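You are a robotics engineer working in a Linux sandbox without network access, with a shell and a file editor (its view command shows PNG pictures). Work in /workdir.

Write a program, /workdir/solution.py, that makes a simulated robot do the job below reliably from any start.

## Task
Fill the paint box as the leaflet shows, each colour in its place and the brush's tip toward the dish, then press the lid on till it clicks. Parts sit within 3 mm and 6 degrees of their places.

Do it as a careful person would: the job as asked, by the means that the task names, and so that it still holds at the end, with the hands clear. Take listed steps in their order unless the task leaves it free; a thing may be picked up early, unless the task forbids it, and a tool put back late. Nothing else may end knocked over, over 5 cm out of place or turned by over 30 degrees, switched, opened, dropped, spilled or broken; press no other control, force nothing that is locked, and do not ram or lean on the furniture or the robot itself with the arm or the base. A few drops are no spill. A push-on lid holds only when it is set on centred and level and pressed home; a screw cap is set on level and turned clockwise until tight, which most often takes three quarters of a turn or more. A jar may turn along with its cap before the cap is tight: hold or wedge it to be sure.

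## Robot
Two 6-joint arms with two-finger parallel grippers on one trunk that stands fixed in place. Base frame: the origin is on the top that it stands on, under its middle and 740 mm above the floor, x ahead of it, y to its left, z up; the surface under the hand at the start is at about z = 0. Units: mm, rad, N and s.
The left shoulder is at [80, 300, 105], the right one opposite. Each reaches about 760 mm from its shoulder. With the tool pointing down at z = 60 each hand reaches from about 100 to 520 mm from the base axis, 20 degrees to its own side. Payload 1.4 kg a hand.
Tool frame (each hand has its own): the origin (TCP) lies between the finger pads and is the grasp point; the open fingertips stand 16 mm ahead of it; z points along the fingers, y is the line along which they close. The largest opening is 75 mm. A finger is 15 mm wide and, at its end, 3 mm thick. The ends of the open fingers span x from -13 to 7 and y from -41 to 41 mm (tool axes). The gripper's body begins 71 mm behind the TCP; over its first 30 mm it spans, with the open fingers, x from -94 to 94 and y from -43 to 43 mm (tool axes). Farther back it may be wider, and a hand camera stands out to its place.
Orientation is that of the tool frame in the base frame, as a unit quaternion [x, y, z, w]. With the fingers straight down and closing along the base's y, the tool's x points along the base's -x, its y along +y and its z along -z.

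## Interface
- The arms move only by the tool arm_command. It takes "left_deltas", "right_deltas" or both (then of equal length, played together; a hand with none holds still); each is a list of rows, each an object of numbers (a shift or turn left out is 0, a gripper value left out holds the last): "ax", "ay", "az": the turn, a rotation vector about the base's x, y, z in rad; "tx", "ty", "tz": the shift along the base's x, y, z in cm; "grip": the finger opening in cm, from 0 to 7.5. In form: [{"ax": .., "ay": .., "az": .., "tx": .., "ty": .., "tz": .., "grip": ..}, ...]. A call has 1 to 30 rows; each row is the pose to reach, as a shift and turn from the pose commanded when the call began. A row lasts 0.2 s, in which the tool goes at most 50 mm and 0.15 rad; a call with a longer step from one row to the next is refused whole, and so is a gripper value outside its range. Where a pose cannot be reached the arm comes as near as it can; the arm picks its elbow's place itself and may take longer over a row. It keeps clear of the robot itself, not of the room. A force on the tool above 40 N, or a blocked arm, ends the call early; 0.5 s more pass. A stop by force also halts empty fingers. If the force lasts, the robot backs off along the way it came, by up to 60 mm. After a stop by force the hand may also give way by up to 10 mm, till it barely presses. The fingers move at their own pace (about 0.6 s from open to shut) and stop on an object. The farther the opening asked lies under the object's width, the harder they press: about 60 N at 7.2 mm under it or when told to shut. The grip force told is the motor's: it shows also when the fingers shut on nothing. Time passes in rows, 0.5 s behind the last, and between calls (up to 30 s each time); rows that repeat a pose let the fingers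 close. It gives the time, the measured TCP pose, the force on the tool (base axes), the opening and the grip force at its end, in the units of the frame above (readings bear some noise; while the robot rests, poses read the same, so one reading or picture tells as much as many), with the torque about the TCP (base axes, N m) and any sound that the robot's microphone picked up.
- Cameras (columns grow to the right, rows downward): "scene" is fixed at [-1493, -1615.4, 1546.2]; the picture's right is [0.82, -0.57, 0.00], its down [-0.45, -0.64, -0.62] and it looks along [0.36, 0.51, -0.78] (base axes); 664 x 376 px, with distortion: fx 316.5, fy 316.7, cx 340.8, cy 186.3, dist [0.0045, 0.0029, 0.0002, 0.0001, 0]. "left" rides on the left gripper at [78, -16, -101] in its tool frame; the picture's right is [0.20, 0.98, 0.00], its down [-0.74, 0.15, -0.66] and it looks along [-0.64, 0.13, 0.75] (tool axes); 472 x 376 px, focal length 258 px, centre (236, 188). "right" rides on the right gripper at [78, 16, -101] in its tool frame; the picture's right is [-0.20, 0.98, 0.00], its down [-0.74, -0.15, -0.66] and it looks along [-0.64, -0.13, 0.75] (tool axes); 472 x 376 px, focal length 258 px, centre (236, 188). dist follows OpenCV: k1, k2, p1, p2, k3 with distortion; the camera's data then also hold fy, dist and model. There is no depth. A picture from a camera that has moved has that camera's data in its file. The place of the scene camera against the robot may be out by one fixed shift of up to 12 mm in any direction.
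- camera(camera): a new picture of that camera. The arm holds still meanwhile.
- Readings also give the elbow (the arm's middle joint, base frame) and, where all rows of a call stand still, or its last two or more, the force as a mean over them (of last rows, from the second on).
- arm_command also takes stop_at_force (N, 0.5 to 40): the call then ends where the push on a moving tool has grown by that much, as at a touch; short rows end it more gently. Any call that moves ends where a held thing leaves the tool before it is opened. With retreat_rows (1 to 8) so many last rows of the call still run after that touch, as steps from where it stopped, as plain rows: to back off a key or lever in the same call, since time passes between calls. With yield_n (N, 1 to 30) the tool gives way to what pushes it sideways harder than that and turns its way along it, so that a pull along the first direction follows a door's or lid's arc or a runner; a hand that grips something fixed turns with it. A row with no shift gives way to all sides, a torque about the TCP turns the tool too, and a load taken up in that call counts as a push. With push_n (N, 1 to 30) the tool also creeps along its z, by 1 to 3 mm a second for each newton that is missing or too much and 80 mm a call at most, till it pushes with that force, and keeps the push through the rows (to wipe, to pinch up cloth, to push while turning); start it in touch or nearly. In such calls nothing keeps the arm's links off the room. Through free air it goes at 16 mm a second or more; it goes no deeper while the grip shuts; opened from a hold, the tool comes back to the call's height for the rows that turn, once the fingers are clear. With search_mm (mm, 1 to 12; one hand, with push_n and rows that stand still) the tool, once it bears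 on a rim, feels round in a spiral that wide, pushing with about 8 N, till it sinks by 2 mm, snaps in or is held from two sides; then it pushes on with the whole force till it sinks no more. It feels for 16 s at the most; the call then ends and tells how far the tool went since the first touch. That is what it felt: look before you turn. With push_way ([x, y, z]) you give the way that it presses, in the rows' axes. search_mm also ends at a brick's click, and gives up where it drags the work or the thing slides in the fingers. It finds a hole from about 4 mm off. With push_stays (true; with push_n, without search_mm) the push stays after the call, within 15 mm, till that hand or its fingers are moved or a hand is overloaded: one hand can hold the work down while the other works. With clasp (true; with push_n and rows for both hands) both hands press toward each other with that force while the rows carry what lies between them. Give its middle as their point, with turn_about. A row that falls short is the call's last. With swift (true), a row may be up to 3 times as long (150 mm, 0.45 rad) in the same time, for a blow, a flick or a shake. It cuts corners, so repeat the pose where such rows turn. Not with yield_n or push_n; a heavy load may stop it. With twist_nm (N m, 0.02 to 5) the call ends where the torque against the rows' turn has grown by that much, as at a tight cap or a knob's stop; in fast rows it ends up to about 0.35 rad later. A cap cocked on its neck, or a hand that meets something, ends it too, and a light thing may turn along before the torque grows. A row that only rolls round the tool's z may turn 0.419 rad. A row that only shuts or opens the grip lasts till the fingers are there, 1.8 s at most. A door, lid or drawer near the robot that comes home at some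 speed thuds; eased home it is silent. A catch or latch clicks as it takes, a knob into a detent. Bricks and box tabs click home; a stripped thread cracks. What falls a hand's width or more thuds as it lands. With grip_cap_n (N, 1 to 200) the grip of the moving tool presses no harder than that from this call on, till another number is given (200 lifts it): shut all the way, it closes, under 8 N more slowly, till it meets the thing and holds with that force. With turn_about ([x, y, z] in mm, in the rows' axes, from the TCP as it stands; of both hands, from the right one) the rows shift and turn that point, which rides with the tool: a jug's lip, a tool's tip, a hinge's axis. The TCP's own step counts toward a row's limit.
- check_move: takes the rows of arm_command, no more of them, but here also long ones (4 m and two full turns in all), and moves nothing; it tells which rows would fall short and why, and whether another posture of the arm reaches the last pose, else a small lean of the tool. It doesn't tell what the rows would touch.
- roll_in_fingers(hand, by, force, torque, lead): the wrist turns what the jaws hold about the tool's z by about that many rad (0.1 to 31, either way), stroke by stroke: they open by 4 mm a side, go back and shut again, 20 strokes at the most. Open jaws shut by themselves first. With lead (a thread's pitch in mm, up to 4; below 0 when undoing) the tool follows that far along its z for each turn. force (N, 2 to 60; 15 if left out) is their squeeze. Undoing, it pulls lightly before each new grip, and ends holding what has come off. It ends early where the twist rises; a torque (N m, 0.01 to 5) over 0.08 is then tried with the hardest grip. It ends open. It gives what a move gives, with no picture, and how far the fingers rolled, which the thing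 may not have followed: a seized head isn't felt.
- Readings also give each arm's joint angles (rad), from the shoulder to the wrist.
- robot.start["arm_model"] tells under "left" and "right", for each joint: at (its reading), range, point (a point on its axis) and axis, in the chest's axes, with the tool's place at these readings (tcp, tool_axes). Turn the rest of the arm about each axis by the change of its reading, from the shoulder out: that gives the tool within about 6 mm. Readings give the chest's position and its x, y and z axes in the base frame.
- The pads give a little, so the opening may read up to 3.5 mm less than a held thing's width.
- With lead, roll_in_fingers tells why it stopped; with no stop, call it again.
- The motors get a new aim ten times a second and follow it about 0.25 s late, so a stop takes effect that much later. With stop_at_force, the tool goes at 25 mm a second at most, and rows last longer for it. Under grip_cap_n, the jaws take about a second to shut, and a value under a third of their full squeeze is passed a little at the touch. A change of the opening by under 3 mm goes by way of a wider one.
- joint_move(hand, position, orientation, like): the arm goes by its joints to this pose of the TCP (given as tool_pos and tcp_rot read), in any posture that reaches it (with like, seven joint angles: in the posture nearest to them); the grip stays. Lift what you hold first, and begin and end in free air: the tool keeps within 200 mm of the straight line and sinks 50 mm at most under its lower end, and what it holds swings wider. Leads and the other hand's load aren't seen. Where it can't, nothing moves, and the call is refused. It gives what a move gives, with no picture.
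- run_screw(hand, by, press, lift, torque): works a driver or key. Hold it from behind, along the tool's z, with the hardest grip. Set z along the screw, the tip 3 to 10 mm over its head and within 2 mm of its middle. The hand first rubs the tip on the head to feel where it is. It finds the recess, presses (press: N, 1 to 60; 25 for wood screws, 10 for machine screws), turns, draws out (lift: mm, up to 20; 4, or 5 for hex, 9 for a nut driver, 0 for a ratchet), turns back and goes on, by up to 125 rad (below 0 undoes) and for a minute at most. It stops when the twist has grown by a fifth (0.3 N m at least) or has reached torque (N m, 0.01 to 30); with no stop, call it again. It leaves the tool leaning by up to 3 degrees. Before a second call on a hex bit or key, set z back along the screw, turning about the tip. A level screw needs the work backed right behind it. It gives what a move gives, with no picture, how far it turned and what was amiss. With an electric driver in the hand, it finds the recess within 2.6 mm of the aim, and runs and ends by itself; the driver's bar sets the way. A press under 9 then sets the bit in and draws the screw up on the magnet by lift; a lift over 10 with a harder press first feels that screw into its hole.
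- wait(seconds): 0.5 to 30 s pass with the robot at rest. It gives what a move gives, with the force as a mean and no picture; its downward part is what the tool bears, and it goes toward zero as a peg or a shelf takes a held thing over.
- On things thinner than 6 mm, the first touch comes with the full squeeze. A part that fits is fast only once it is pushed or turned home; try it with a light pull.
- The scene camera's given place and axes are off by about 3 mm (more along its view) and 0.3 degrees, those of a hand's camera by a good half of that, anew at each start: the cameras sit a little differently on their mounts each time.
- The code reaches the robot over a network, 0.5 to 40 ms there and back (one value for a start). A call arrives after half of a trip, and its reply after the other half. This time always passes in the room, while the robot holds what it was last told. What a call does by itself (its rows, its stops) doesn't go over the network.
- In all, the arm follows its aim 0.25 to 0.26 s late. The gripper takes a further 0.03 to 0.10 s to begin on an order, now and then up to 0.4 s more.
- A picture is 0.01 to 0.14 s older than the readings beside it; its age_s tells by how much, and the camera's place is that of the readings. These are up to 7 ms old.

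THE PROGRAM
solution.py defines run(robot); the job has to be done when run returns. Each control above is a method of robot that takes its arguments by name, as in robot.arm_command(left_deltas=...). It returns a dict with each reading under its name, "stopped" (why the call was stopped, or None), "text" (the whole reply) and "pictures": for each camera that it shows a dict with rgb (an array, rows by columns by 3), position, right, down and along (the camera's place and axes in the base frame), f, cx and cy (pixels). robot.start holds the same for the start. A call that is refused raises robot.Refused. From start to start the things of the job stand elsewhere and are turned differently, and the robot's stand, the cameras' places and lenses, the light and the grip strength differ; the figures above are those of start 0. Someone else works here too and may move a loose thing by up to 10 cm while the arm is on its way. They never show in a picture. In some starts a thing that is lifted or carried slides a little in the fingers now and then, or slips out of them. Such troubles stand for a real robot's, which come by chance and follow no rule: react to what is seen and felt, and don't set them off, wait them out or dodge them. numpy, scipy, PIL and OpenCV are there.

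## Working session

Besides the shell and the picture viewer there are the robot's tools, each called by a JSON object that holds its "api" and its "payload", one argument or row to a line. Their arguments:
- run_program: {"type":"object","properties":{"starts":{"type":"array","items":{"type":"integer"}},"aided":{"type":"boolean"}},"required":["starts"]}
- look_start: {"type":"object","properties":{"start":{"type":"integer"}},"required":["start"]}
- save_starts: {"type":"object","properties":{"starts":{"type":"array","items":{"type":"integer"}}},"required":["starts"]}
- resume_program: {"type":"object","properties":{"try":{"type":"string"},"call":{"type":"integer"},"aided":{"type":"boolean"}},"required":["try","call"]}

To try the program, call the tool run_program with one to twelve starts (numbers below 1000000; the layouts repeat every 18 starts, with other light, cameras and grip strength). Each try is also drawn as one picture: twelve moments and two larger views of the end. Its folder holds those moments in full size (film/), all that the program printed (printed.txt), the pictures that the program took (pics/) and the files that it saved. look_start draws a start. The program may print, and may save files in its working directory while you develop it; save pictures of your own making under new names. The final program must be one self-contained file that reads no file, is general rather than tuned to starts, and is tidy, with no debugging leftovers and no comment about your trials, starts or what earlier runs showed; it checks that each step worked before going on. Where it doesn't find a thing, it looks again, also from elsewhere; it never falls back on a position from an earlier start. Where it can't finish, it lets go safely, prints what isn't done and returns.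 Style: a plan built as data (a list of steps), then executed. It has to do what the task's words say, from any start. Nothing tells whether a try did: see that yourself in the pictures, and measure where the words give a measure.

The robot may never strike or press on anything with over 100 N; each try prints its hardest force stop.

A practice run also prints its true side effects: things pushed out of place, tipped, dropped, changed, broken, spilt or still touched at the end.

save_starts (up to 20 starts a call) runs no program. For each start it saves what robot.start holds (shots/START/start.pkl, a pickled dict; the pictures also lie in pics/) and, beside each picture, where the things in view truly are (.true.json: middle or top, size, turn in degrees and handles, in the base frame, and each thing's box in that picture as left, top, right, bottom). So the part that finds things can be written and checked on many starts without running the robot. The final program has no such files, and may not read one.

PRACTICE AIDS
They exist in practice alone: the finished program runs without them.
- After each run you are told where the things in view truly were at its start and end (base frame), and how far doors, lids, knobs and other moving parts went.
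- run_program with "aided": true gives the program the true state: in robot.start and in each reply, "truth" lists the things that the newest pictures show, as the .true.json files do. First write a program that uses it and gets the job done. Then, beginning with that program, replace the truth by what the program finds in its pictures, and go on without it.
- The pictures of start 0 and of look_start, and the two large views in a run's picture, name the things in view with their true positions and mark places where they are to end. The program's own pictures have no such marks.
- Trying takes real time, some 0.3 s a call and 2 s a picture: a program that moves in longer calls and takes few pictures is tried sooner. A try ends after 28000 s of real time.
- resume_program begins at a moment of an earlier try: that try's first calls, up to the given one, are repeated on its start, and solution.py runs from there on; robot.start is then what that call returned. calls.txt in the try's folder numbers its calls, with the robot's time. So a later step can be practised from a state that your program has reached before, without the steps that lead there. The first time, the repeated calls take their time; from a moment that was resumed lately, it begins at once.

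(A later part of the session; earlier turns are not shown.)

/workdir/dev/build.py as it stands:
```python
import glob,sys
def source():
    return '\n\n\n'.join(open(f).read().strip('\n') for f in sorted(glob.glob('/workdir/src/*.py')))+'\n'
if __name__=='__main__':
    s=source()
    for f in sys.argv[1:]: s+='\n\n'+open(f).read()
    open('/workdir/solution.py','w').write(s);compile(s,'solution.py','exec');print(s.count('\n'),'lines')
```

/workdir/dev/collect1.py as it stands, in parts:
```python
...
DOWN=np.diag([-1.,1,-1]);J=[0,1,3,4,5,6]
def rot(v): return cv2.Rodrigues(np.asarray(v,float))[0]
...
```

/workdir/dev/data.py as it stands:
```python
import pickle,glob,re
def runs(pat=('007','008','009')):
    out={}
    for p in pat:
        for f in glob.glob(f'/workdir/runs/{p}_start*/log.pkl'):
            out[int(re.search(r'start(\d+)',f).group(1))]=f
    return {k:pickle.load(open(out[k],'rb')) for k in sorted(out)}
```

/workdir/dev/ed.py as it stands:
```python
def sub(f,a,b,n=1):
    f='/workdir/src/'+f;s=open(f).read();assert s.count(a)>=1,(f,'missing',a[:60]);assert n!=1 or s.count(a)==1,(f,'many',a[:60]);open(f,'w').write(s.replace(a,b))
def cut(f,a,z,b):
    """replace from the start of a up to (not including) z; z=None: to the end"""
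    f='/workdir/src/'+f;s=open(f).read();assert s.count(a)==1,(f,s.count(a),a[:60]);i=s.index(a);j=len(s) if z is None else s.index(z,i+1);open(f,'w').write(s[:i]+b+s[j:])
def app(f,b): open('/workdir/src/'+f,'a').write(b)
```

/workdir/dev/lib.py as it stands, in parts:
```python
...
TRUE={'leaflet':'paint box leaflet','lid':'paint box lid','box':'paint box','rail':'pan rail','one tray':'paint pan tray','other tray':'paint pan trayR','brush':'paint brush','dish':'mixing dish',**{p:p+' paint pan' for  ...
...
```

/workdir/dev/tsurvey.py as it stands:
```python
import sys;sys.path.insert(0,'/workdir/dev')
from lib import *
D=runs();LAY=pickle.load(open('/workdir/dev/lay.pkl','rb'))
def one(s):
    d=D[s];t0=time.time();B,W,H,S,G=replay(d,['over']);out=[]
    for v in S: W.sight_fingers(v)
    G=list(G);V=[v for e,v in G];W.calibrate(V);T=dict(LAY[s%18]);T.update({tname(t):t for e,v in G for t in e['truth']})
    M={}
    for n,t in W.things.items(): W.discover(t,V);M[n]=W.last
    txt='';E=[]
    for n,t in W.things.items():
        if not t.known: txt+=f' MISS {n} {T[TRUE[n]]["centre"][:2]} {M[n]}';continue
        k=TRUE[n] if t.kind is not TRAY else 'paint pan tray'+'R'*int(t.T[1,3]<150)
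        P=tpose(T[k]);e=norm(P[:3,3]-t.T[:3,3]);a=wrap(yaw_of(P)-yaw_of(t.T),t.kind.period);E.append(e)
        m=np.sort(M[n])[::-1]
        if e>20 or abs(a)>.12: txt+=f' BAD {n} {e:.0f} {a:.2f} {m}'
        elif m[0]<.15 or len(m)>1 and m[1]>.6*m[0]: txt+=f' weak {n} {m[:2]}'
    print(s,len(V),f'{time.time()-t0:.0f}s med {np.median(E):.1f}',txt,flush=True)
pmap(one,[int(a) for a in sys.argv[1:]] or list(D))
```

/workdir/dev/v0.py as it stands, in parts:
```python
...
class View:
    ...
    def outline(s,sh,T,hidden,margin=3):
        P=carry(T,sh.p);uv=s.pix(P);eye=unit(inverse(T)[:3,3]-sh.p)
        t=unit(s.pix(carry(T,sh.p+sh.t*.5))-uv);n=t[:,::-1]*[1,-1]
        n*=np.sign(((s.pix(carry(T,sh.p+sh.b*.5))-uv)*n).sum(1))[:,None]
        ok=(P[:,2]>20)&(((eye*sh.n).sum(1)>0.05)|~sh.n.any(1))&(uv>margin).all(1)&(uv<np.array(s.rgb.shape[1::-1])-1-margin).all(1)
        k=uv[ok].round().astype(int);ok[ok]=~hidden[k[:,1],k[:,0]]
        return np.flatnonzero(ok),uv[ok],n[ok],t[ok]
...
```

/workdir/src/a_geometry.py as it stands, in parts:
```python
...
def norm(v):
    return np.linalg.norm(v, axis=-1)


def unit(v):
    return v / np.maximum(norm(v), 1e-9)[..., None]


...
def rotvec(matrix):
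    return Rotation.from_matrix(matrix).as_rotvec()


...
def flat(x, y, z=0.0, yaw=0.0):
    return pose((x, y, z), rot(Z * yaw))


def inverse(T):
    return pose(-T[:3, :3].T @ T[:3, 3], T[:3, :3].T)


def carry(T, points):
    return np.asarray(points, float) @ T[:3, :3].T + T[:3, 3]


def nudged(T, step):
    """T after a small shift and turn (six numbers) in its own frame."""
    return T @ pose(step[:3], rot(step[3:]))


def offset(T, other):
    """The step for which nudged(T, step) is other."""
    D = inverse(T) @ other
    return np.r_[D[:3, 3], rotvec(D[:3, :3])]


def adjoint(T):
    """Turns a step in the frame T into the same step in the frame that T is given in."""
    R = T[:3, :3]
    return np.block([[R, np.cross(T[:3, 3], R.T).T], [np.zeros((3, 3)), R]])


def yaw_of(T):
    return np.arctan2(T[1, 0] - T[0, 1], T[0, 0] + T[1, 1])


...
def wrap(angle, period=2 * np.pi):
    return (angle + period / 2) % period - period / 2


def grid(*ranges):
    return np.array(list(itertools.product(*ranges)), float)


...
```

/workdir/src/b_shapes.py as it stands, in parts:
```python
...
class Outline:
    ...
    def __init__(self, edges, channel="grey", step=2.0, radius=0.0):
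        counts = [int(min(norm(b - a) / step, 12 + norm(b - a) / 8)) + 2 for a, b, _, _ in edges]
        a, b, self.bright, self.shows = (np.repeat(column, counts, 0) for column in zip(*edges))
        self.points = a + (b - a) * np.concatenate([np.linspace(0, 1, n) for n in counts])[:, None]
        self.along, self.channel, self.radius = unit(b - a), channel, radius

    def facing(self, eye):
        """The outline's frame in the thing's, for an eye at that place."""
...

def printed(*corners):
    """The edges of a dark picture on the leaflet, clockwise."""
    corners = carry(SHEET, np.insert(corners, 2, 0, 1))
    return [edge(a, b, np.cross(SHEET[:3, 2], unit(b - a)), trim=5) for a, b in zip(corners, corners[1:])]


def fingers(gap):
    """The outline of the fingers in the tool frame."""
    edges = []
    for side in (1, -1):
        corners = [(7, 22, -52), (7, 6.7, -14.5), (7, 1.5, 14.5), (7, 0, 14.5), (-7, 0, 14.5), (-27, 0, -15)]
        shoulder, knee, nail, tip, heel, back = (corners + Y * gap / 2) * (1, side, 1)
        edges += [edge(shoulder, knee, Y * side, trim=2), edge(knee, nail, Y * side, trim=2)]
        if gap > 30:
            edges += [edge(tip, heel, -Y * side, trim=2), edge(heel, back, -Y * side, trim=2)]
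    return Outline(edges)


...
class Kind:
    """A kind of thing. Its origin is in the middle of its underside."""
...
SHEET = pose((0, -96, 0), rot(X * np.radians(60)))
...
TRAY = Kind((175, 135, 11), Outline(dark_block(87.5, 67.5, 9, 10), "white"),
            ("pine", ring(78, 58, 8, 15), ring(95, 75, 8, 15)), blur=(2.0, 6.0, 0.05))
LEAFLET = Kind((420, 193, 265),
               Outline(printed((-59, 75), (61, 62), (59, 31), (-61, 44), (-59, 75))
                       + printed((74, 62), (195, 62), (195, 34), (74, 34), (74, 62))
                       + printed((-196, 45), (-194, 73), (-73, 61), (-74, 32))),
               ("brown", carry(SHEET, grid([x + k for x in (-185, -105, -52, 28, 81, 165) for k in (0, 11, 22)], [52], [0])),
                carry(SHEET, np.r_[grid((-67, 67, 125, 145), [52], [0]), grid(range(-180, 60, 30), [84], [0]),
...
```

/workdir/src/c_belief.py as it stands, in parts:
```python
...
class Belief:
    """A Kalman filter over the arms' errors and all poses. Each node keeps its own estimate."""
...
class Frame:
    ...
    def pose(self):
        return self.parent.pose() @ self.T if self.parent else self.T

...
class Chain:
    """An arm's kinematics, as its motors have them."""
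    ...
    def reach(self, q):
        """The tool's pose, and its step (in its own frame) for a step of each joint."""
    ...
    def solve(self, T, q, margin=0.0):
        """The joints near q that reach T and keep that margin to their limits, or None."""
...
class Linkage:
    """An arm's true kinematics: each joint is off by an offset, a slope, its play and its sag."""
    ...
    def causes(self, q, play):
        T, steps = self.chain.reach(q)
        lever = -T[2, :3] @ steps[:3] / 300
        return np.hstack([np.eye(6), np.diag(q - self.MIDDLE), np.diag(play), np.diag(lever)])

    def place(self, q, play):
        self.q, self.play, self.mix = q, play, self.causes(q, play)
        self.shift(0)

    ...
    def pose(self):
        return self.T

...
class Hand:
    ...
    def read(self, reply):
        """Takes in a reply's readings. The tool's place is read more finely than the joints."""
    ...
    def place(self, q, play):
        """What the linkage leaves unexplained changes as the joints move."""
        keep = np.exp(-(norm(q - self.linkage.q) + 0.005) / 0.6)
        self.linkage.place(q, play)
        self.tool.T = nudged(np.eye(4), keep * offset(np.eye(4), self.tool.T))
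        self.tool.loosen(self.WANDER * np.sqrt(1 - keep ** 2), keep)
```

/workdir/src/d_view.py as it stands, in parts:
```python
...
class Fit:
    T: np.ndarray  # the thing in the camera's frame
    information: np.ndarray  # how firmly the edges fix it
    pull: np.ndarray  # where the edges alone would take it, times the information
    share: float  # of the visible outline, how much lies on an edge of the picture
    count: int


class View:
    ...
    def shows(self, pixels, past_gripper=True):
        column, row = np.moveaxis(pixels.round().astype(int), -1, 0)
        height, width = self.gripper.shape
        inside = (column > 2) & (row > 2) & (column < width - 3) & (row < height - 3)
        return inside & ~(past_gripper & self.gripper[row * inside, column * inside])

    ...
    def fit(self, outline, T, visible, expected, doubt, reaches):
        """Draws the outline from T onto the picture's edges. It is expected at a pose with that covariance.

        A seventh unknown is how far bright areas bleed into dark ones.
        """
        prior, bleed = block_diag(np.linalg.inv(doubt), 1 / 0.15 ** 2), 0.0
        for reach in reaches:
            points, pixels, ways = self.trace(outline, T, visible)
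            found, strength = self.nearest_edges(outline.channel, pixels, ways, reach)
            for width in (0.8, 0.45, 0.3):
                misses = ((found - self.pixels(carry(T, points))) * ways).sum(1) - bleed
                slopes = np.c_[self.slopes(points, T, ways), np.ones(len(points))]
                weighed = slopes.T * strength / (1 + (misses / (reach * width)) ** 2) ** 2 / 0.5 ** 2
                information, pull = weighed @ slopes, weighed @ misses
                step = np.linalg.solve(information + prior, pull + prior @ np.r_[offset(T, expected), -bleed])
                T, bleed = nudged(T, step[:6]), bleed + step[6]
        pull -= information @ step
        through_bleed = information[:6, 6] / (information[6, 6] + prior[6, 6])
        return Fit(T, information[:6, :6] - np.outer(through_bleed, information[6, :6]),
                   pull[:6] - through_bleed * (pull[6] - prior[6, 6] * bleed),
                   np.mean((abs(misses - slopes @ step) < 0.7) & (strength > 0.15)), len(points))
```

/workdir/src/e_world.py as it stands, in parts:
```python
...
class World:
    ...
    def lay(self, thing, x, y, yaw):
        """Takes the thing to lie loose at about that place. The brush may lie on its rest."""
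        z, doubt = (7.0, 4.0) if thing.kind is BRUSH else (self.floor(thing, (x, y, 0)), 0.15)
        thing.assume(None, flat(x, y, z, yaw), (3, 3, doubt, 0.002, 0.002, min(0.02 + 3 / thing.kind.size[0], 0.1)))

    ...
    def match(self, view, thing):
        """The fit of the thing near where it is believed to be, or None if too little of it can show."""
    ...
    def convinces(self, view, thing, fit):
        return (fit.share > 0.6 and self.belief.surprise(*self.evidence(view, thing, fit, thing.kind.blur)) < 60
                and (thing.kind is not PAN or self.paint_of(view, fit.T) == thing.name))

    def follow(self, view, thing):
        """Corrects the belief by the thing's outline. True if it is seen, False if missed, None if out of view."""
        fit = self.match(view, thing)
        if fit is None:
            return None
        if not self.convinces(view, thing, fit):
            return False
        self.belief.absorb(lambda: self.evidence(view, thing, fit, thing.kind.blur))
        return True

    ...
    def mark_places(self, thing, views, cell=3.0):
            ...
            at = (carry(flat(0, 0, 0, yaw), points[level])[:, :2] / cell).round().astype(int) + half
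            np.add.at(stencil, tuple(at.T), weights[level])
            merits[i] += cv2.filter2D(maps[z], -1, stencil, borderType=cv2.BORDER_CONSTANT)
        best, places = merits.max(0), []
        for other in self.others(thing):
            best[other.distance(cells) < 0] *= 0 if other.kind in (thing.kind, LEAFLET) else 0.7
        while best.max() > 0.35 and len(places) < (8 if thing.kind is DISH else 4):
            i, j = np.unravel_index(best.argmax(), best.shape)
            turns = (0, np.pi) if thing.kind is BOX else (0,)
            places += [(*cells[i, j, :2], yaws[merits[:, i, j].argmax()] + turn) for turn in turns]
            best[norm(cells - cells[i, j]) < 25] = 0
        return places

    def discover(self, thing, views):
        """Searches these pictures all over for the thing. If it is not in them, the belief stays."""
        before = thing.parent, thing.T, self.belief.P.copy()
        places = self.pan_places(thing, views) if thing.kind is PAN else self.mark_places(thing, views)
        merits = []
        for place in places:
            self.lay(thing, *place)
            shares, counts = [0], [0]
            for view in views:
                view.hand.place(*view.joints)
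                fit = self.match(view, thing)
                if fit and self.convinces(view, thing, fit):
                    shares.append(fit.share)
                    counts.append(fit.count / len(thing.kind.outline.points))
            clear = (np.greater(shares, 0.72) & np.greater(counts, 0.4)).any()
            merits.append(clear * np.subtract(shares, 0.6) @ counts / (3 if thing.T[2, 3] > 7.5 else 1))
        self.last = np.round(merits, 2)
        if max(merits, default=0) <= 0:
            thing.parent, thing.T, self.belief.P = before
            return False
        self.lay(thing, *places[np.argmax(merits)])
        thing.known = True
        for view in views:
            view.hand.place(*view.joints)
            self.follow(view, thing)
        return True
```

View /tmp/a.png

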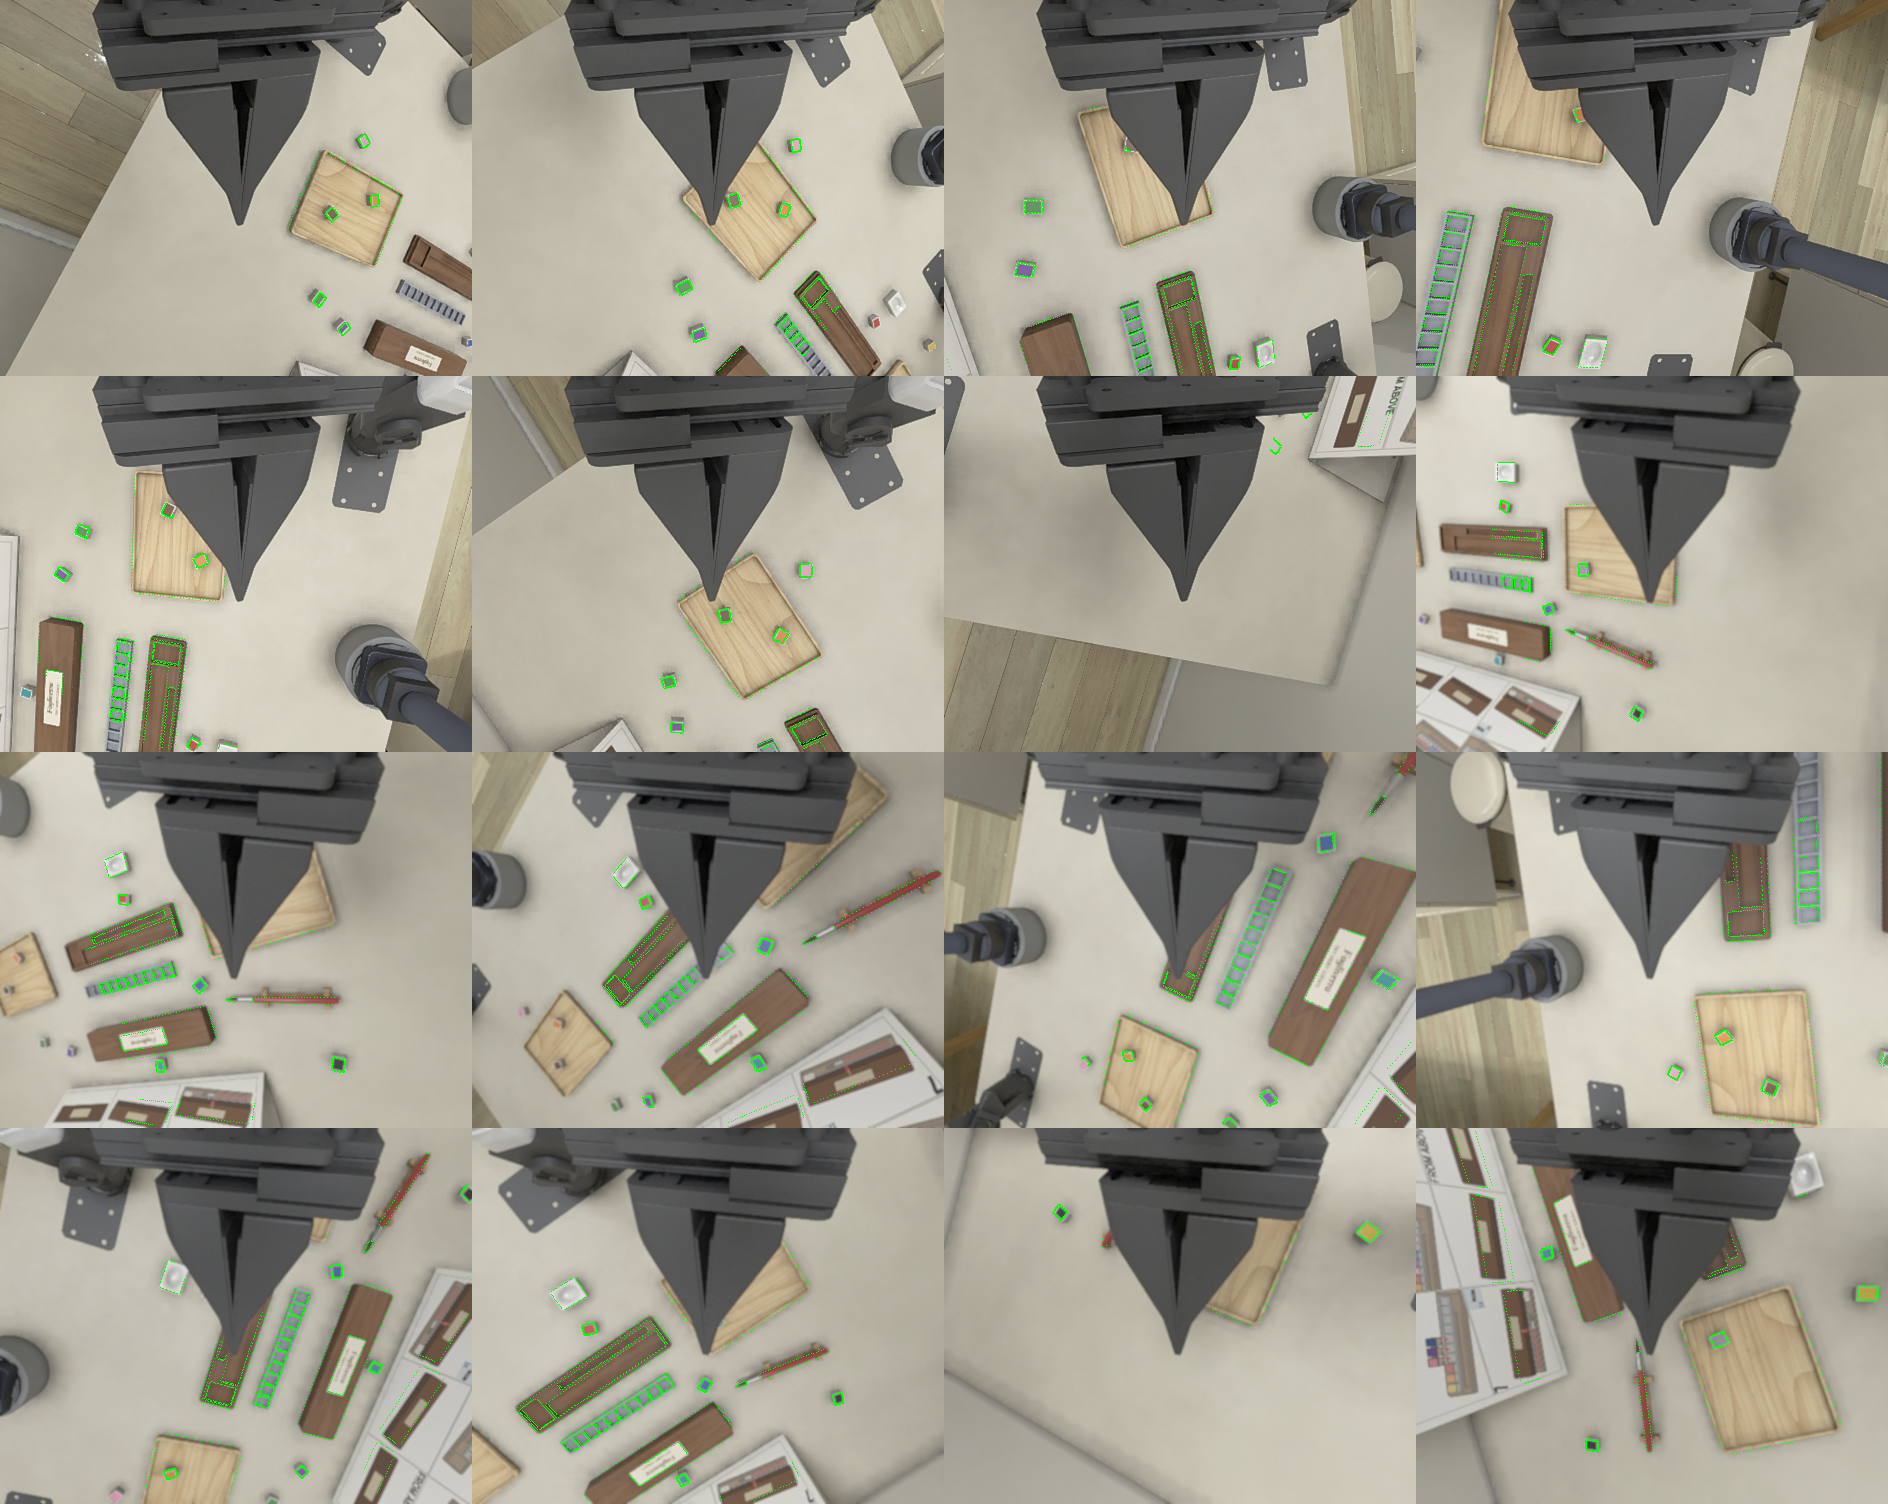

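```bash
cd /workdir && cat > /tmp/e.py <<'E'
import sys;sys.path.insert(0,'/workdir/dev')
from ed import *
cut('b_shapes.py','def printed(','def fingers','')
cut('b_shapes.py','LEAFLET = Kind',None,'''LEAFLET = Kind((420, 193, 265), None,  # known by the three brown lids in its lowest row
               ("brown", carry(SHEET, grid(np.add.outer((-185, -105, -52, 28, 81, 165), (0, 11, 22)).flat, [52], [0])),
                carry(SHEET, np.r_[grid((-203, -67, 67, 125, 145, 203), [52], [0]), grid(range(-180, 60, 30), [84], [0]),
                                   grid(range(-50, 190, 30), [18], [0])])), 2 * np.pi)
''')
sub('b_shapes.py','''unit(b - a), channel, radius
''','''unit(b - a), channel, radius
        self.at_once = len(self.points) - self.shows.any(1).sum() / 2
''')
sub('d_view.py','''    share: float  # of the visible outline, how much lies on an edge of the picture
    count: int
''','''    share: float  # of the visible outline, how much lies on an edge of the picture
    extent: float  # how much of the outline is visible
''')
sub('d_view.py','''        pull -= information @ step
''','''        met = (abs(misses - slopes @ step) < 0.7) & (strength > 0.15)
        crosswise = abs(outline.along[visible, 1]) > 0.7
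        pull -= information @ step
''')
sub('d_view.py','''np.mean((abs(misses - slopes @ step) < 0.7) & (strength > 0.15)), len(points))''','''min(met.mean(), (met[crosswise].sum() + 4) / (crosswise.sum() + 4)), len(points) / outline.at_once)''')
cut('e_world.py','        merits = []\n        for place in places','        self.lay(thing, *places[np','''        merits = [self.merit(thing, place, views) if thing.kind.outline else 1 for place in places]
        self.last = np.round(merits, 2)
        if max(merits, default=0) <= 0:
            thing.parent, thing.T, self.belief.P = before
            return False
''')
sub('e_world.py','    def discover(','''    def merit(self, thing, place, views):
        """How well these pictures bear out that the thing lies at that place."""
        self.lay(thing, *place)
        fits = []
        for view in views:
            view.hand.place(*view.joints)
            fit = self.match(view, thing)
            if fit and self.convinces(view, thing, fit):
                fits.append(fit)
        if not any(fit.share > 0.72 and fit.extent > 0.5 for fit in fits):
            return 0
        on_something = thing.T[2, 3] > 7.5
        return sum((fit.share - 0.6) * fit.extent for fit in fits) / (4 if on_something else 1)

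    def discover(''')
sub('e_world.py','''        fit = self.match(view, thing)
        if fit is None:''','''        fit = thing.kind.outline and self.match(view, thing)
        if fit is None:''')
sub('e_world.py',"            turns = (0, np.pi) if","            if thing.kind is LEAFLET: self.dbg = getattr(self, 'dbg', []) + [round(float(best.max()), 2)]\n            turns = (0, np.pi) if")
E
python3 /tmp/e.py; python3 - <<'E'
s=open('/workdir/dev/tsurvey.py').read()
s=s.replace("    txt='';E=[]\n","""    txt=str(getattr(W,'dbg','')[:2]);E=[]
    P=np.array([(t.T[:2,3],T[TRUE[n]]['centre'][:2]) for n,t in W.things.items() if t.known and t.kind is not TRAY and TRUE[n] in T])
    A=cv2.estimateAffinePartial2D(P[:,0].copy(),P[:,1].copy(),ransacReprojThreshold=12)[0];txt+=f' scale {norm(A[0,:2]):.3f}'
    for t in W.things.values(): t.T=flat(*(A@np.r_[t.T[:2,3],1]),t.T[2,3],yaw_of(t.T)+A[1,0])
""").replace("        if not t.known: txt","        if TRUE[n] not in T: continue\n        if not t.known: txt").replace("e>20","e>8").replace("m[0]<.15 or len(m)>1","m[0]<.15 or n!='leaflet' and len(m)>1")
open('/workdir/dev/tsurvey.py','w').write(s)
E
python3 dev/tsurvey.py
```

```text
1 9 11s med 1.3 [1.55, 1.3] scale 1.000 BAD leaflet 9 0.02 [1 1 1 1] weak lid [1.41 1.34] weak rail [1.63 1.1 ]
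0 9 11s med 1.3 [1.86, 1.42] scale 1.001 BAD leaflet 8 0.01 [1 1 1 1] weak lid [1.46 1.34] weak rail [2.05 1.48] MISS yellow [135.0, 308.0] []
2 16 14s med 1.1 [2.0, 1.47] scale 0.998 BAD leaflet 9 0.04 [1 1 1 1] weak lid [2.31 2.31] weak rail [1.72 1.22]
3 16 14s med 0.9 [2.0, 1.44] scale 0.996 weak lid [2.71 1.97] weak rail [2.26 1.49] MISS grey [276.0, 390.0] []
4 16 15s med 1.0 [1.97, 1.39] scale 0.996 weak lid [3.29 3.04] weak rail [2.59 1.79] weak one tray [1.58 1.47]
5 16 15s med 0.7 [2.01, 1.48] scale 0.993 BAD leaflet 14 0.00 [1 1 1 1] weak lid [2.26 2.18] weak rail [1.79 1.1 ] weak purple [2.4 2.4]
7 16 14s med 1.2 [2.01, 1.5] scale 1.001 weak lid [2.54 1.76] weak rail [2.7  1.86]
8 16 15s med 0.7 [2.01, 1.49] scale 0.996 weak lid [2.36 2.05] weak rail [2.75 1.76]
9 16 15s med 0.6 [2.01, 1.55] scale 0.996 BAD leaflet 13 -0.02 [1 1 1 1] weak lid [2.43 1.6 ] weak rail [2.39 1.67]
10 16 16s med 0.7 [1.79, 1.24] scale 0.999 weak lid [3.21 2.87] weak rail [3.04 1.97] MISS brown [286.0, -279.0] [0]
11 16 15s med 0.9 [2.0, 1.47] scale 0.999 weak lid [2.62 2.32] weak rail [2.62 1.86] weak other tray [0.9  0.56]
12 16 14s med 1.1 [2.0, 1.47] scale 0.997 BAD leaflet 9 -0.02 [1 1 1 1] weak lid [2.46 1.8 ] weak green [2.61 2.53]
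13 16 15s med 1.2 [1.97, 1.44] scale 0.999 BAD leaflet 9 0.03 [1 1 1 1] weak lid [2.4  2.02] weak rail [2.57 1.8 ]
14 16 15s med 1.4 [2.01, 1.45] scale 1.004 weak lid [2.63 2.16] weak rail [3.21 2.27] weak one tray [1.18 1.09]
15 16 13s med 0.8 [2.0, 1.46] scale 0.998 weak lid [2.57 1.84] weak rail [1.66 1.14]
16 16 14s med 0.7 [2.0, 1.51] scale 0.998 weak lid [2.8 2.6] weak rail [3.23 2.36] weak one tray [1.22 1.17]
17 16 13s med 1.5 [1.98, 1.53] scale 1.002 BAD leaflet 10 -0.01 [1 1 1 1] weak lid [2.6  2.49]
18 16 13s med 1.2 [2.0, 1.49] scale 0.999 weak lid [2.31 2.18] weak rail [2.21 1.42] MISS yellow [135.0, 308.0] []
19 16 14s med 0.8 [2.01, 1.41] scale 0.996 weak lid [2.27 2.22]
```

```bash
cd /workdir && python3 - <<'E'
import sys;sys.path.insert(0,'/workdir/dev')
from ed import *
sub('e_world.py',"            if thing.kind is LEAFLET: self.dbg = getattr(self, 'dbg', []) + [round(float(best.max()), 2)]\n","")
E
cat > /tmp/t.py <<'E'
import sys;sys.path.insert(0,'/workdir/dev')
from lib import *
D=runs();out=[];np.set_printoptions(precision=1)
for s,d in D.items():
    side='left';c=Chain(d['start'],side);M=[m for m in d['mov'] if m['side']==side];A=[];y=[];jj=[]
    for a,b in zip(M,M[1:]):
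        if 'reach' in b['read']['text'] or 'measured' in b['read']['text']: break
        T,J=c.reach(b['q']);lev=-T[2,:3]@J[:3]/300;Ji=np.linalg.inv(block_diag(T[:3,:3],T[:3,:3])@J)
        for j in range(6):
            dq=b['qc'][j]-a['q'][j]
            if abs(dq)>.06:
                r=np.zeros(24);r[j]=np.sign(dq);r[6+j]=1;r[12+j]=np.sign(dq)*(lev[j]-.8) if j in(1,2) else 0;r[18:]=Ji[j]*[1e3,1e3,1e3,1,1,1];A.append(r);y.append(1e3*(b['qc'][j]-b['q'][j]));jj.append(j)
    if len(A)<120: continue
    A=np.array(A);y=np.array(y);jj=np.array(jj);x=np.linalg.solve(A.T@A+.1*np.eye(24),A.T@y);r=y-A@x
    out.append(np.r_[x,[r[jj==j].std() for j in range(6)]])
    if s<8: print(s,x[:6],x[6:12],x[18:],np.array(d['start']['left_tool_pos']))
out=np.array(out).reshape(len(out),-1,6);print(len(out),'band, bias, band/lever, cart offset, resid');print(np.c_[out.mean(0),out.std(0)])
E
python3 /tmp/t.py
```

```text
0 [ 6.1 14.6 17.5 21.5 19.4 27.3] [-1.  -2.4 -4.7  7.8  0.3 -3.3] [ 0.7 -0.2 -0.4  1.4 -4.4 -1.7] [398.4 293.3 113.2]
1 [ 6.6 15.3 15.3 23.2 20.8 35.2] [-1.2 -0.9 -2.6 -3.1  0.7 -1.1] [-1.3  0.5 -0.1  3.   4.6 -0.5] [398.4 293.1 113.2]
2 [ 5.3 15.7 17.4 17.4 22.7 28.6] [ -0.5  -0.3 -13.5  20.    9.7   0.7] [ 1.3 -0.2 -2.8 -5.2 -6.9  0.9] [397.4 293.7 113. ]
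3 [ 7.3 14.4 15.3 21.  19.5 32.2] [-1.1 -1.1 -0.2  1.4  3.3 -5.8] [ 0.4 -0.5  1.1 -2.1 -4.3  1.8] [398.8 292.8 112.7]
4 [ 6.  16.2 17.4 20.9 28.2 33.4] [-2.4 -1.7 -7.   8.7  6.8 -3.3] [-0.  -1.  -0.8 -5.4 -0.5 -1.6] [398.4 292.9 118.2]
5 [ 5.1 15.  18.4 17.8 20.9 32.1] [-5.4 -2.5  4.5 -1.   4.9 -0.1] [ 0.4 -1.6  1.8 -2.7 -4.1 -6.1] [397.3 293.3 113.1]
7 [ 7.5 13.7 18.5 19.6 22.1 29.8] [-4.5 -2.6 -1.6  3.2  1.4 -2. ] [ 0.4 -1.3  0.1 -1.8 -1.3 -2.6] [397.6 292.7 112.7]
19 band, bias, band/lever, cart offset, resid
[[ 6.6 15.  17.3 20.4 23.1 31.   1.1  1.2  1.4  1.8  2.3  2.5]
 [-2.1 -2.4 -1.4  3.5  3.9 -1.7  1.9  1.7  5.6  7.4  3.   2.5]
 [ 0.  16.4  2.3  0.   0.   0.   0.   3.4  5.   0.   0.   0. ]
 [ 0.5 -0.6  0.2 -1.7 -2.3 -0.8  0.7  0.8  1.6  2.6  3.4  2.5]
 [ 3.8  5.1  4.9  6.   4.3 11.3  0.9  1.   1.4  0.8  1.9  1.7]]
```

```bash
cd /workdir && cat > src/f_arm.py <<'E'
# ---------------------------------------------------------------- moving an arm

TIP = pose(Z * 14.5)  # the end of the fingers in the tool frame


class Setback(Exception):
    """A step did not work out."""


class Arm(Hand):
    """Moves are planned in joint readings. Friction keeps each joint behind its command, so the command leads."""

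    def __init__(self, robot, belief, side):
        super().__init__(belief, robot.start, side)
        self.robot, self.command, self.load, self.reply = robot, self.chain.zero, None, robot.start
        self.friction = np.tile([0.007, 0.015, 0.016, 0.015, 0.015, 0.016], (2, 1))  # going down, going up
        self.stuck = np.zeros(6)

    @property
    def q(self):
        return self.linkage.q

    def joints_for(self, T, near=None, margin=0.03):
        """The readings at which the tool truly is at T, or None."""
        if near is None:
            wrist = carry(T, (-45, 0, -165)) - self.chain.points[0]
            bearing = np.arctan2(wrist[1], wrist[0])
            roll = wrap(yaw_of(T[:3, :3] @ DOWN) - bearing)
            if abs(roll) > 2.4 or norm(wrist) > 620:
                return None
            near = np.array([-self.sign * bearing, 0.2, 1.7, 1.2, 1.57, self.sign * roll])
        true = q = self.chain.solve(T @ inverse(self.tool.T), near, -0.2)
        if true is None:
            return None
        for _ in range(2):
            q = true - self.linkage.causes(q, np.sign(q - self.q)) @ self.linkage.errors
        return q if (q > self.chain.low + margin).all() and (q < self.chain.high - margin).all() else None

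    def rows(self, commands):
        origin, rows = self.chain.reach(self.command)[0], []
        for q in commands:
            T = self.chain.reach(q)[0]
            values = np.r_[(T - origin)[:3, 3] / 10, rotvec(T[:3, :3] @ origin[:3, :3].T)]
            rows.append(dict(zip(("tx", "ty", "tz", "ax", "ay", "az"), values.tolist())))
        return rows

    def allows(self, postures):
        """Whether the robot would take these postures without meeting itself."""
        return self.robot.check_move(**{self.side + "_deltas": self.rows(postures)})

    def play(self, commands, opening=None):
        """Sends joint commands as rows. False if the robot cut the call short."""
        commands = np.clip(commands, self.chain.low + 0.002, self.chain.high - 0.002)
        for i in range(0, len(commands), 30):
            rows = self.rows(commands[i:i + 30])
            if opening is not None and i == 0:
                rows[0]["grip"] = float(np.clip(opening, 0, 75)) / 10
            self.reply = self.robot.arm_command(**{self.side + "_deltas": rows})
            self.read(self.reply)
            if self.reply["stopped"] or any(words in self.reply["text"] for words in ("out of reach", "now the measured")):
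                self.command = self.q
                return False
            self.command = commands[i:i + 30][-1]
        return True

    def grip(self, opening):
        self.play([self.command] * 3, opening)

    def lead(self, q, way):
        """How far the command has to lie ahead of joints that go that way (each from -1 to 1)."""
        lead = np.where(way > 0, self.friction[1], self.friction[0])
        lead[1] += 0.016 * (norm(self.chain.reach(q)[0][:2, 3] - self.chain.points[0, :2]) - 260) / 300
        return lead * way

    def move(self, postures, opening=None, pace=40.0, rest=2):
        """Goes through these postures, pace mm a row at most."""
        commands, q = [self.command], self.q
        for goal in postures:
            way = np.clip((goal - q) / 0.003, -1, 1)
            path = [self.chain.reach(between)[0] for between in np.linspace(q, goal, 5)]
            steps = np.array([offset(a, b) for a, b in zip(path, path[1:])])
            count = int(4 * max(norm(steps[:, :3]).max() / min(pace, 30), norm(steps[:, 3:]).max() / 0.12)) + 1
            commands += [between + self.lead(between, way) for between in np.linspace(q, goal, count + 1)]
            q = goal
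        if not self.play(commands[1:] + commands[-1:] * rest, opening):
            raise Setback(f"the {self.side} arm was stopped on its way")

    def nudge(self, change):
        """Moves joints by a little, and learns their friction from where they end."""
        before, way = self.q, np.sign(change)
        goal = before + change + (way - self.linkage.play) * Linkage.PLAY * abs(way) * (1, 0, 0, 1, 1, 1)
        self.stuck *= np.sign(self.stuck) == way
        lead = self.lead(goal, way)
        command = np.where(way, goal + lead + self.stuck, before + np.clip(self.command - before, *(0.5 * self.friction * [[-1], [1]])))
        if not self.play([(self.command + command) / 2] + [command] * 3):
            raise Setback(f"the {self.side} arm was stopped on its way")
        moved = (self.q - before) * way > np.minimum(0.0015, abs(goal - before) / 2)
        self.stuck = np.where(moved, 0, np.clip(self.stuck + 0.002 * way, -0.012, 0.012))
        learnt = self.friction + 0.4 * moved * np.clip((command - self.q - lead) * way, -0.004, 0.004) * [way < 0, way > 0]
        self.friction = np.clip(learnt, 0.003, 0.03)

    def glide(self, T, opening=None, pace=15.0, rest=2):
        """Takes the tool straight to T."""
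        start, postures = self.tool.pose(), [self.q]
        step = offset(start, T)
        for share in np.linspace(0, 1, int(norm(step[:3]) / 30) + 2)[1:]:
            postures.append(self.joints_for(nudged(start, step * share), postures[-1], 0))
            if postures[-1] is None:
                raise Setback(f"the {self.side} arm does not reach there")
        self.move(postures[1:], opening, pace, rest)

    def miss(self, point, goal):
        """From a frame on the tool to its goal: the shift and turn, and how each joint acts on them, in base axes."""
        now = self.tool.pose() @ point
        axes = block_diag(now[:3, :3], now[:3, :3])
        return axes @ offset(now, goal), axes @ adjoint(inverse(self.tool.T @ point)) @ self.linkage.steps

    def trim(self, point, goal, across=0.5, height=1.0, turn=0.01, rounds=8):
        """Brings a frame on the tool to its goal. The wrist does the fine work, since the big joints stick."""
        for _ in range(rounds):
            miss, steps = self.miss(point, goal)
            if norm(miss[:2]) < across and abs(miss[2]) < height and abs(miss[5]) < turn:
                return True
            if norm(miss[:2]) > 4 or norm(miss[3:5]) > 0.035:
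                axes, joints = list(range(6)), list(range(6))
            elif abs(miss[2]) > height:
                axes, joints = [0, 1, 2, 5], [1, 3, 4, 5]
            else:
                axes, joints = [0, 1, 5], [3, 4, 5]
            change = np.zeros(6)
            change[joints] = np.linalg.solve(steps[np.ix_(axes, joints)], miss[axes])
            matters = (norm(steps[:3].T) * abs(change) > 0.45 * across) | (abs(steps[5] * change) > 0.6 * turn)
            self.nudge(change * matters / max(1, abs(change).max() / 0.06))
        return False
E
cat > dev/rec.py <<'E'
# ---- dev recorder
import pickle, time, traceback
LOG = []
TRUTH = {}
TRUE = {'leaflet':'paint box leaflet','lid':'paint box lid','box':'paint box','rail':'pan rail','brush':'paint brush','dish':'mixing dish',**{p:p+' paint pan' for p in PAINTS}}
np.set_printoptions(precision=2, suppress=True, linewidth=200)
NOTES = open('notes.txt', 'w')
def note(*a):
    print(len(LOG), *[np.round(x, 2) if isinstance(x, float) else x for x in a], file=NOTES, flush=True)
def tpose(n):
    t = TRUTH[TRUE[n]]; return flat(*t['centre'][:2], t['foot_top_z'][0], np.radians(t['yaw']))
def trel(n, m):
    if TRUE[n] not in TRUTH or TRUE[m] not in TRUTH: return None
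    T = inverse(tpose(m)) @ tpose(n); t = TRUTH[TRUE[n]]
    return np.r_[T[:3, 3], np.degrees(wrap(yaw_of(T), np.pi)), t['tilt'], t['foot_top_z'][1]].round(1)
class Rec:
    def __init__(s, r):
        s.r = r; s.start = r.start; s.Refused = r.Refused
    def __getattr__(s, name):
        def f(**kw):
            o = getattr(s.r, name)(**kw)
            for t in o.get('truth') or []: TRUTH[t['name']] = t
            LOG.append(dict(name=name, kw=kw, o=o))
            if name == 'arm_command':
                ex = [l for l in o['text'].split('\n') if not l.startswith(('left_', 'right_', 'chest', 'clock', 'left joints', 'right joints'))]
                if ex or o['stopped']: note('REPLY', o['stopped'], ex)
            return o
        return f
def recorded(body):
    def run(robot):
        t0 = time.process_time()
        try: body(Rec(robot))
        except Exception: traceback.print_exc(); note(traceback.format_exc())
        print('calls', len(LOG), 'pics', sum(l['name'] == 'camera' for l in LOG), 'cpu', round(time.process_time() - t0))
        pickle.dump(dict(log=LOG, start=robot.start), open('log.pkl', 'wb'))
    return run
E
cat > /tmp/x.py <<'E'
def body(robot):
    B=Belief();a=Arm(robot,B,'left');rng=np.random.default_rng(0)
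    def D(x,y,z,yaw=0,p=0): return flat(x,y,z,yaw)@pose(axes=rot(-Y*p)@DOWN)
    for T in (D(300,200,100),D(65,105,20,-1.5),D(135,308,20)):
        q=a.joints_for(T);o=a.allows([q]);note(q,{k:v for k,v in o.items()})
    n0=a.nudge
    def nudge(c):
        b=a.q;p=a.linkage.play;n0(c);LOG[-1]['nudge']=(c,b,a.q,a.command,p)
    a.nudge=nudge
    for x,y,yaw in((290,150,-1.57),(200,200,0),(300,0,-1.57)):
        T=D(x,y,90,yaw);a.move([a.joints_for(T)],20);note('arrive',a.miss(TIP,T@TIP)[0])
        for k in range(7):
            G=pose(rng.uniform(-1,1,3)*(5,5,20))@T
            a.glide(G);m=a.miss(TIP,G@TIP)[0];n=len(LOG);ok=a.trim(TIP,G@TIP,.2,.7,.003,12);note('glide',m[:3],'trim',ok,len(LOG)-n,a.miss(TIP,G@TIP)[0]*[1,1,1,1e3,1e3,1e3])
        note(a.friction.ravel()*1e3)
run=recorded(body)
E
python3 dev/build.py dev/rec.py /tmp/x.py
```

```text
1016 lines
```

{"api": "run_program", "payload": {
  "starts": [0,1],
  "aided": true
}}

```text
start 0: the program ran to its end; ended at 211 s after 153 calls; force stops 0; side effects: none; picture: runs/011_start0/film.png
truly, at the start (base frame, mm): paint box middle [194.0, 157.0, 5.0], turned 171.0 degrees; pan rail middle [373.0, 118.0, 4.0], turned -79.0 degrees; brown paint pan middle [404.0, -136.0, 6.0], turned -139.0 degrees; black paint pan middle [565.0, 306.0, 6.0], turned -53.0 degrees; paint brush middle [423.0, 347.0, 13.0], turned -84.0 degrees; paint box lid middle [455.0, 120.0, 10.0], turned -87.0 degrees; grey paint pan middle [326.0, 340.0, 10.0], turned -83.0 degrees; brush rest middle [421.0, 369.0, 6.0], turned -84.0 degrees; paint pan tray middle [299.0, 390.0, 6.0], turned -90.0 degrees; paint pan tray middle [200.0, -96.0, 6.0], turned -90.0 degrees; paint box leaflet middle [607.0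, 33.0, 133.0], turned -91.0 degrees
truly, at the end (base frame, mm): paint box middle [194.0, 157.0, 5.0], turned 171.0 degrees; pan rail middle [373.0, 118.0, 4.0], turned -79.0 degrees; brown paint pan middle [404.0, -136.0, 6.0], turned -139.0 degrees; black paint pan middle [565.0, 306.0, 6.0], turned -53.0 degrees; paint brush middle [423.0, 347.0, 13.0], turned -84.0 degrees; paint box lid middle [455.0, 120.0, 10.0], turned -87.0 degrees; paint pan tray middle [200.0, -96.0, 6.0], turned -90.0 degrees; paint box leaflet middle [607.0, 33.0, 133.0], turned -91.0 degrees; grey paint pan middle [326.0, 340.0, 10.0], turned -83.0 degrees; paint pan tray middle [299.0, 390.0, 6.0], turned -90.0 degrees; brush rest middle [421.0, 369.0, 6.0], turned -84.0 degrees
calls 153 pics 0 cpu 1

start 1: the program ran to its end; ended at 204 s after 146 calls; force stops 0; side effects: none; picture: runs/011_start1/film.png
truly, at the start (base frame, mm): paint box middle [262.0, 144.0, 5.0], turned -83.0 degrees; pan rail middle [372.0, 140.0, 4.0], turned -89.0 degrees; red paint pan middle [324.0, 376.0, 10.0], turned 173.0 degrees; blue paint pan middle [411.0, 316.0, 6.0], turned 104.0 degrees; teal paint pan middle [383.0, 273.0, 6.0], turned -64.0 degrees; brown paint pan middle [432.0, 133.0, 6.0], turned -34.0 degrees; black paint pan middle [463.0, 510.0, 6.0], turned 86.0 degrees; paint brush middle [472.0, 362.0, 13.0], turned -89.0 degrees; paint box lid middle [497.0, 99.0, 10.0], turned -87.0 degrees; brush rest middle [472.0, 384.0, 6.0], turned -89.0 degrees; paint pan tray middle [277.0, 378.0, 6.0], turned -90.0 degrees; paint pan tray middle [299.0, -100.0, 6.0], turned -90.0 degrees; paint box leaflet middle [643.0, 145.0, 133.0], turned -90.0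 degrees
truly, at the end (base frame, mm): paint box middle [262.0, 144.0, 5.0], turned -83.0 degrees; pan rail middle [372.0, 140.0, 4.0], turned -89.0 degrees; red paint pan middle [324.0, 376.0, 10.0], turned 173.0 degrees; blue paint pan middle [411.0, 316.0, 6.0], turned 104.0 degrees; teal paint pan middle [383.0, 273.0, 6.0], turned -64.0 degrees; brown paint pan middle [432.0, 133.0, 6.0], turned -34.0 degrees; black paint pan middle [463.0, 510.0, 6.0], turned 86.0 degrees; paint brush middle [472.0, 362.0, 13.0], turned -89.0 degrees; paint box lid middle [497.0, 99.0, 10.0], turned -87.0 degrees; paint pan tray middle [299.0, -100.0, 6.0], turned -90.0 degrees; paint box leaflet middle [643.0, 145.0, 133.0], turned -90.0 degrees; paint pan tray middle [277.0, 378.0, 6.0], turned -90.0 degrees; brush rest middle [472.0, 384.0, 6.0], turned -89.0 degrees
calls 146 pics 0 cpu 1
```

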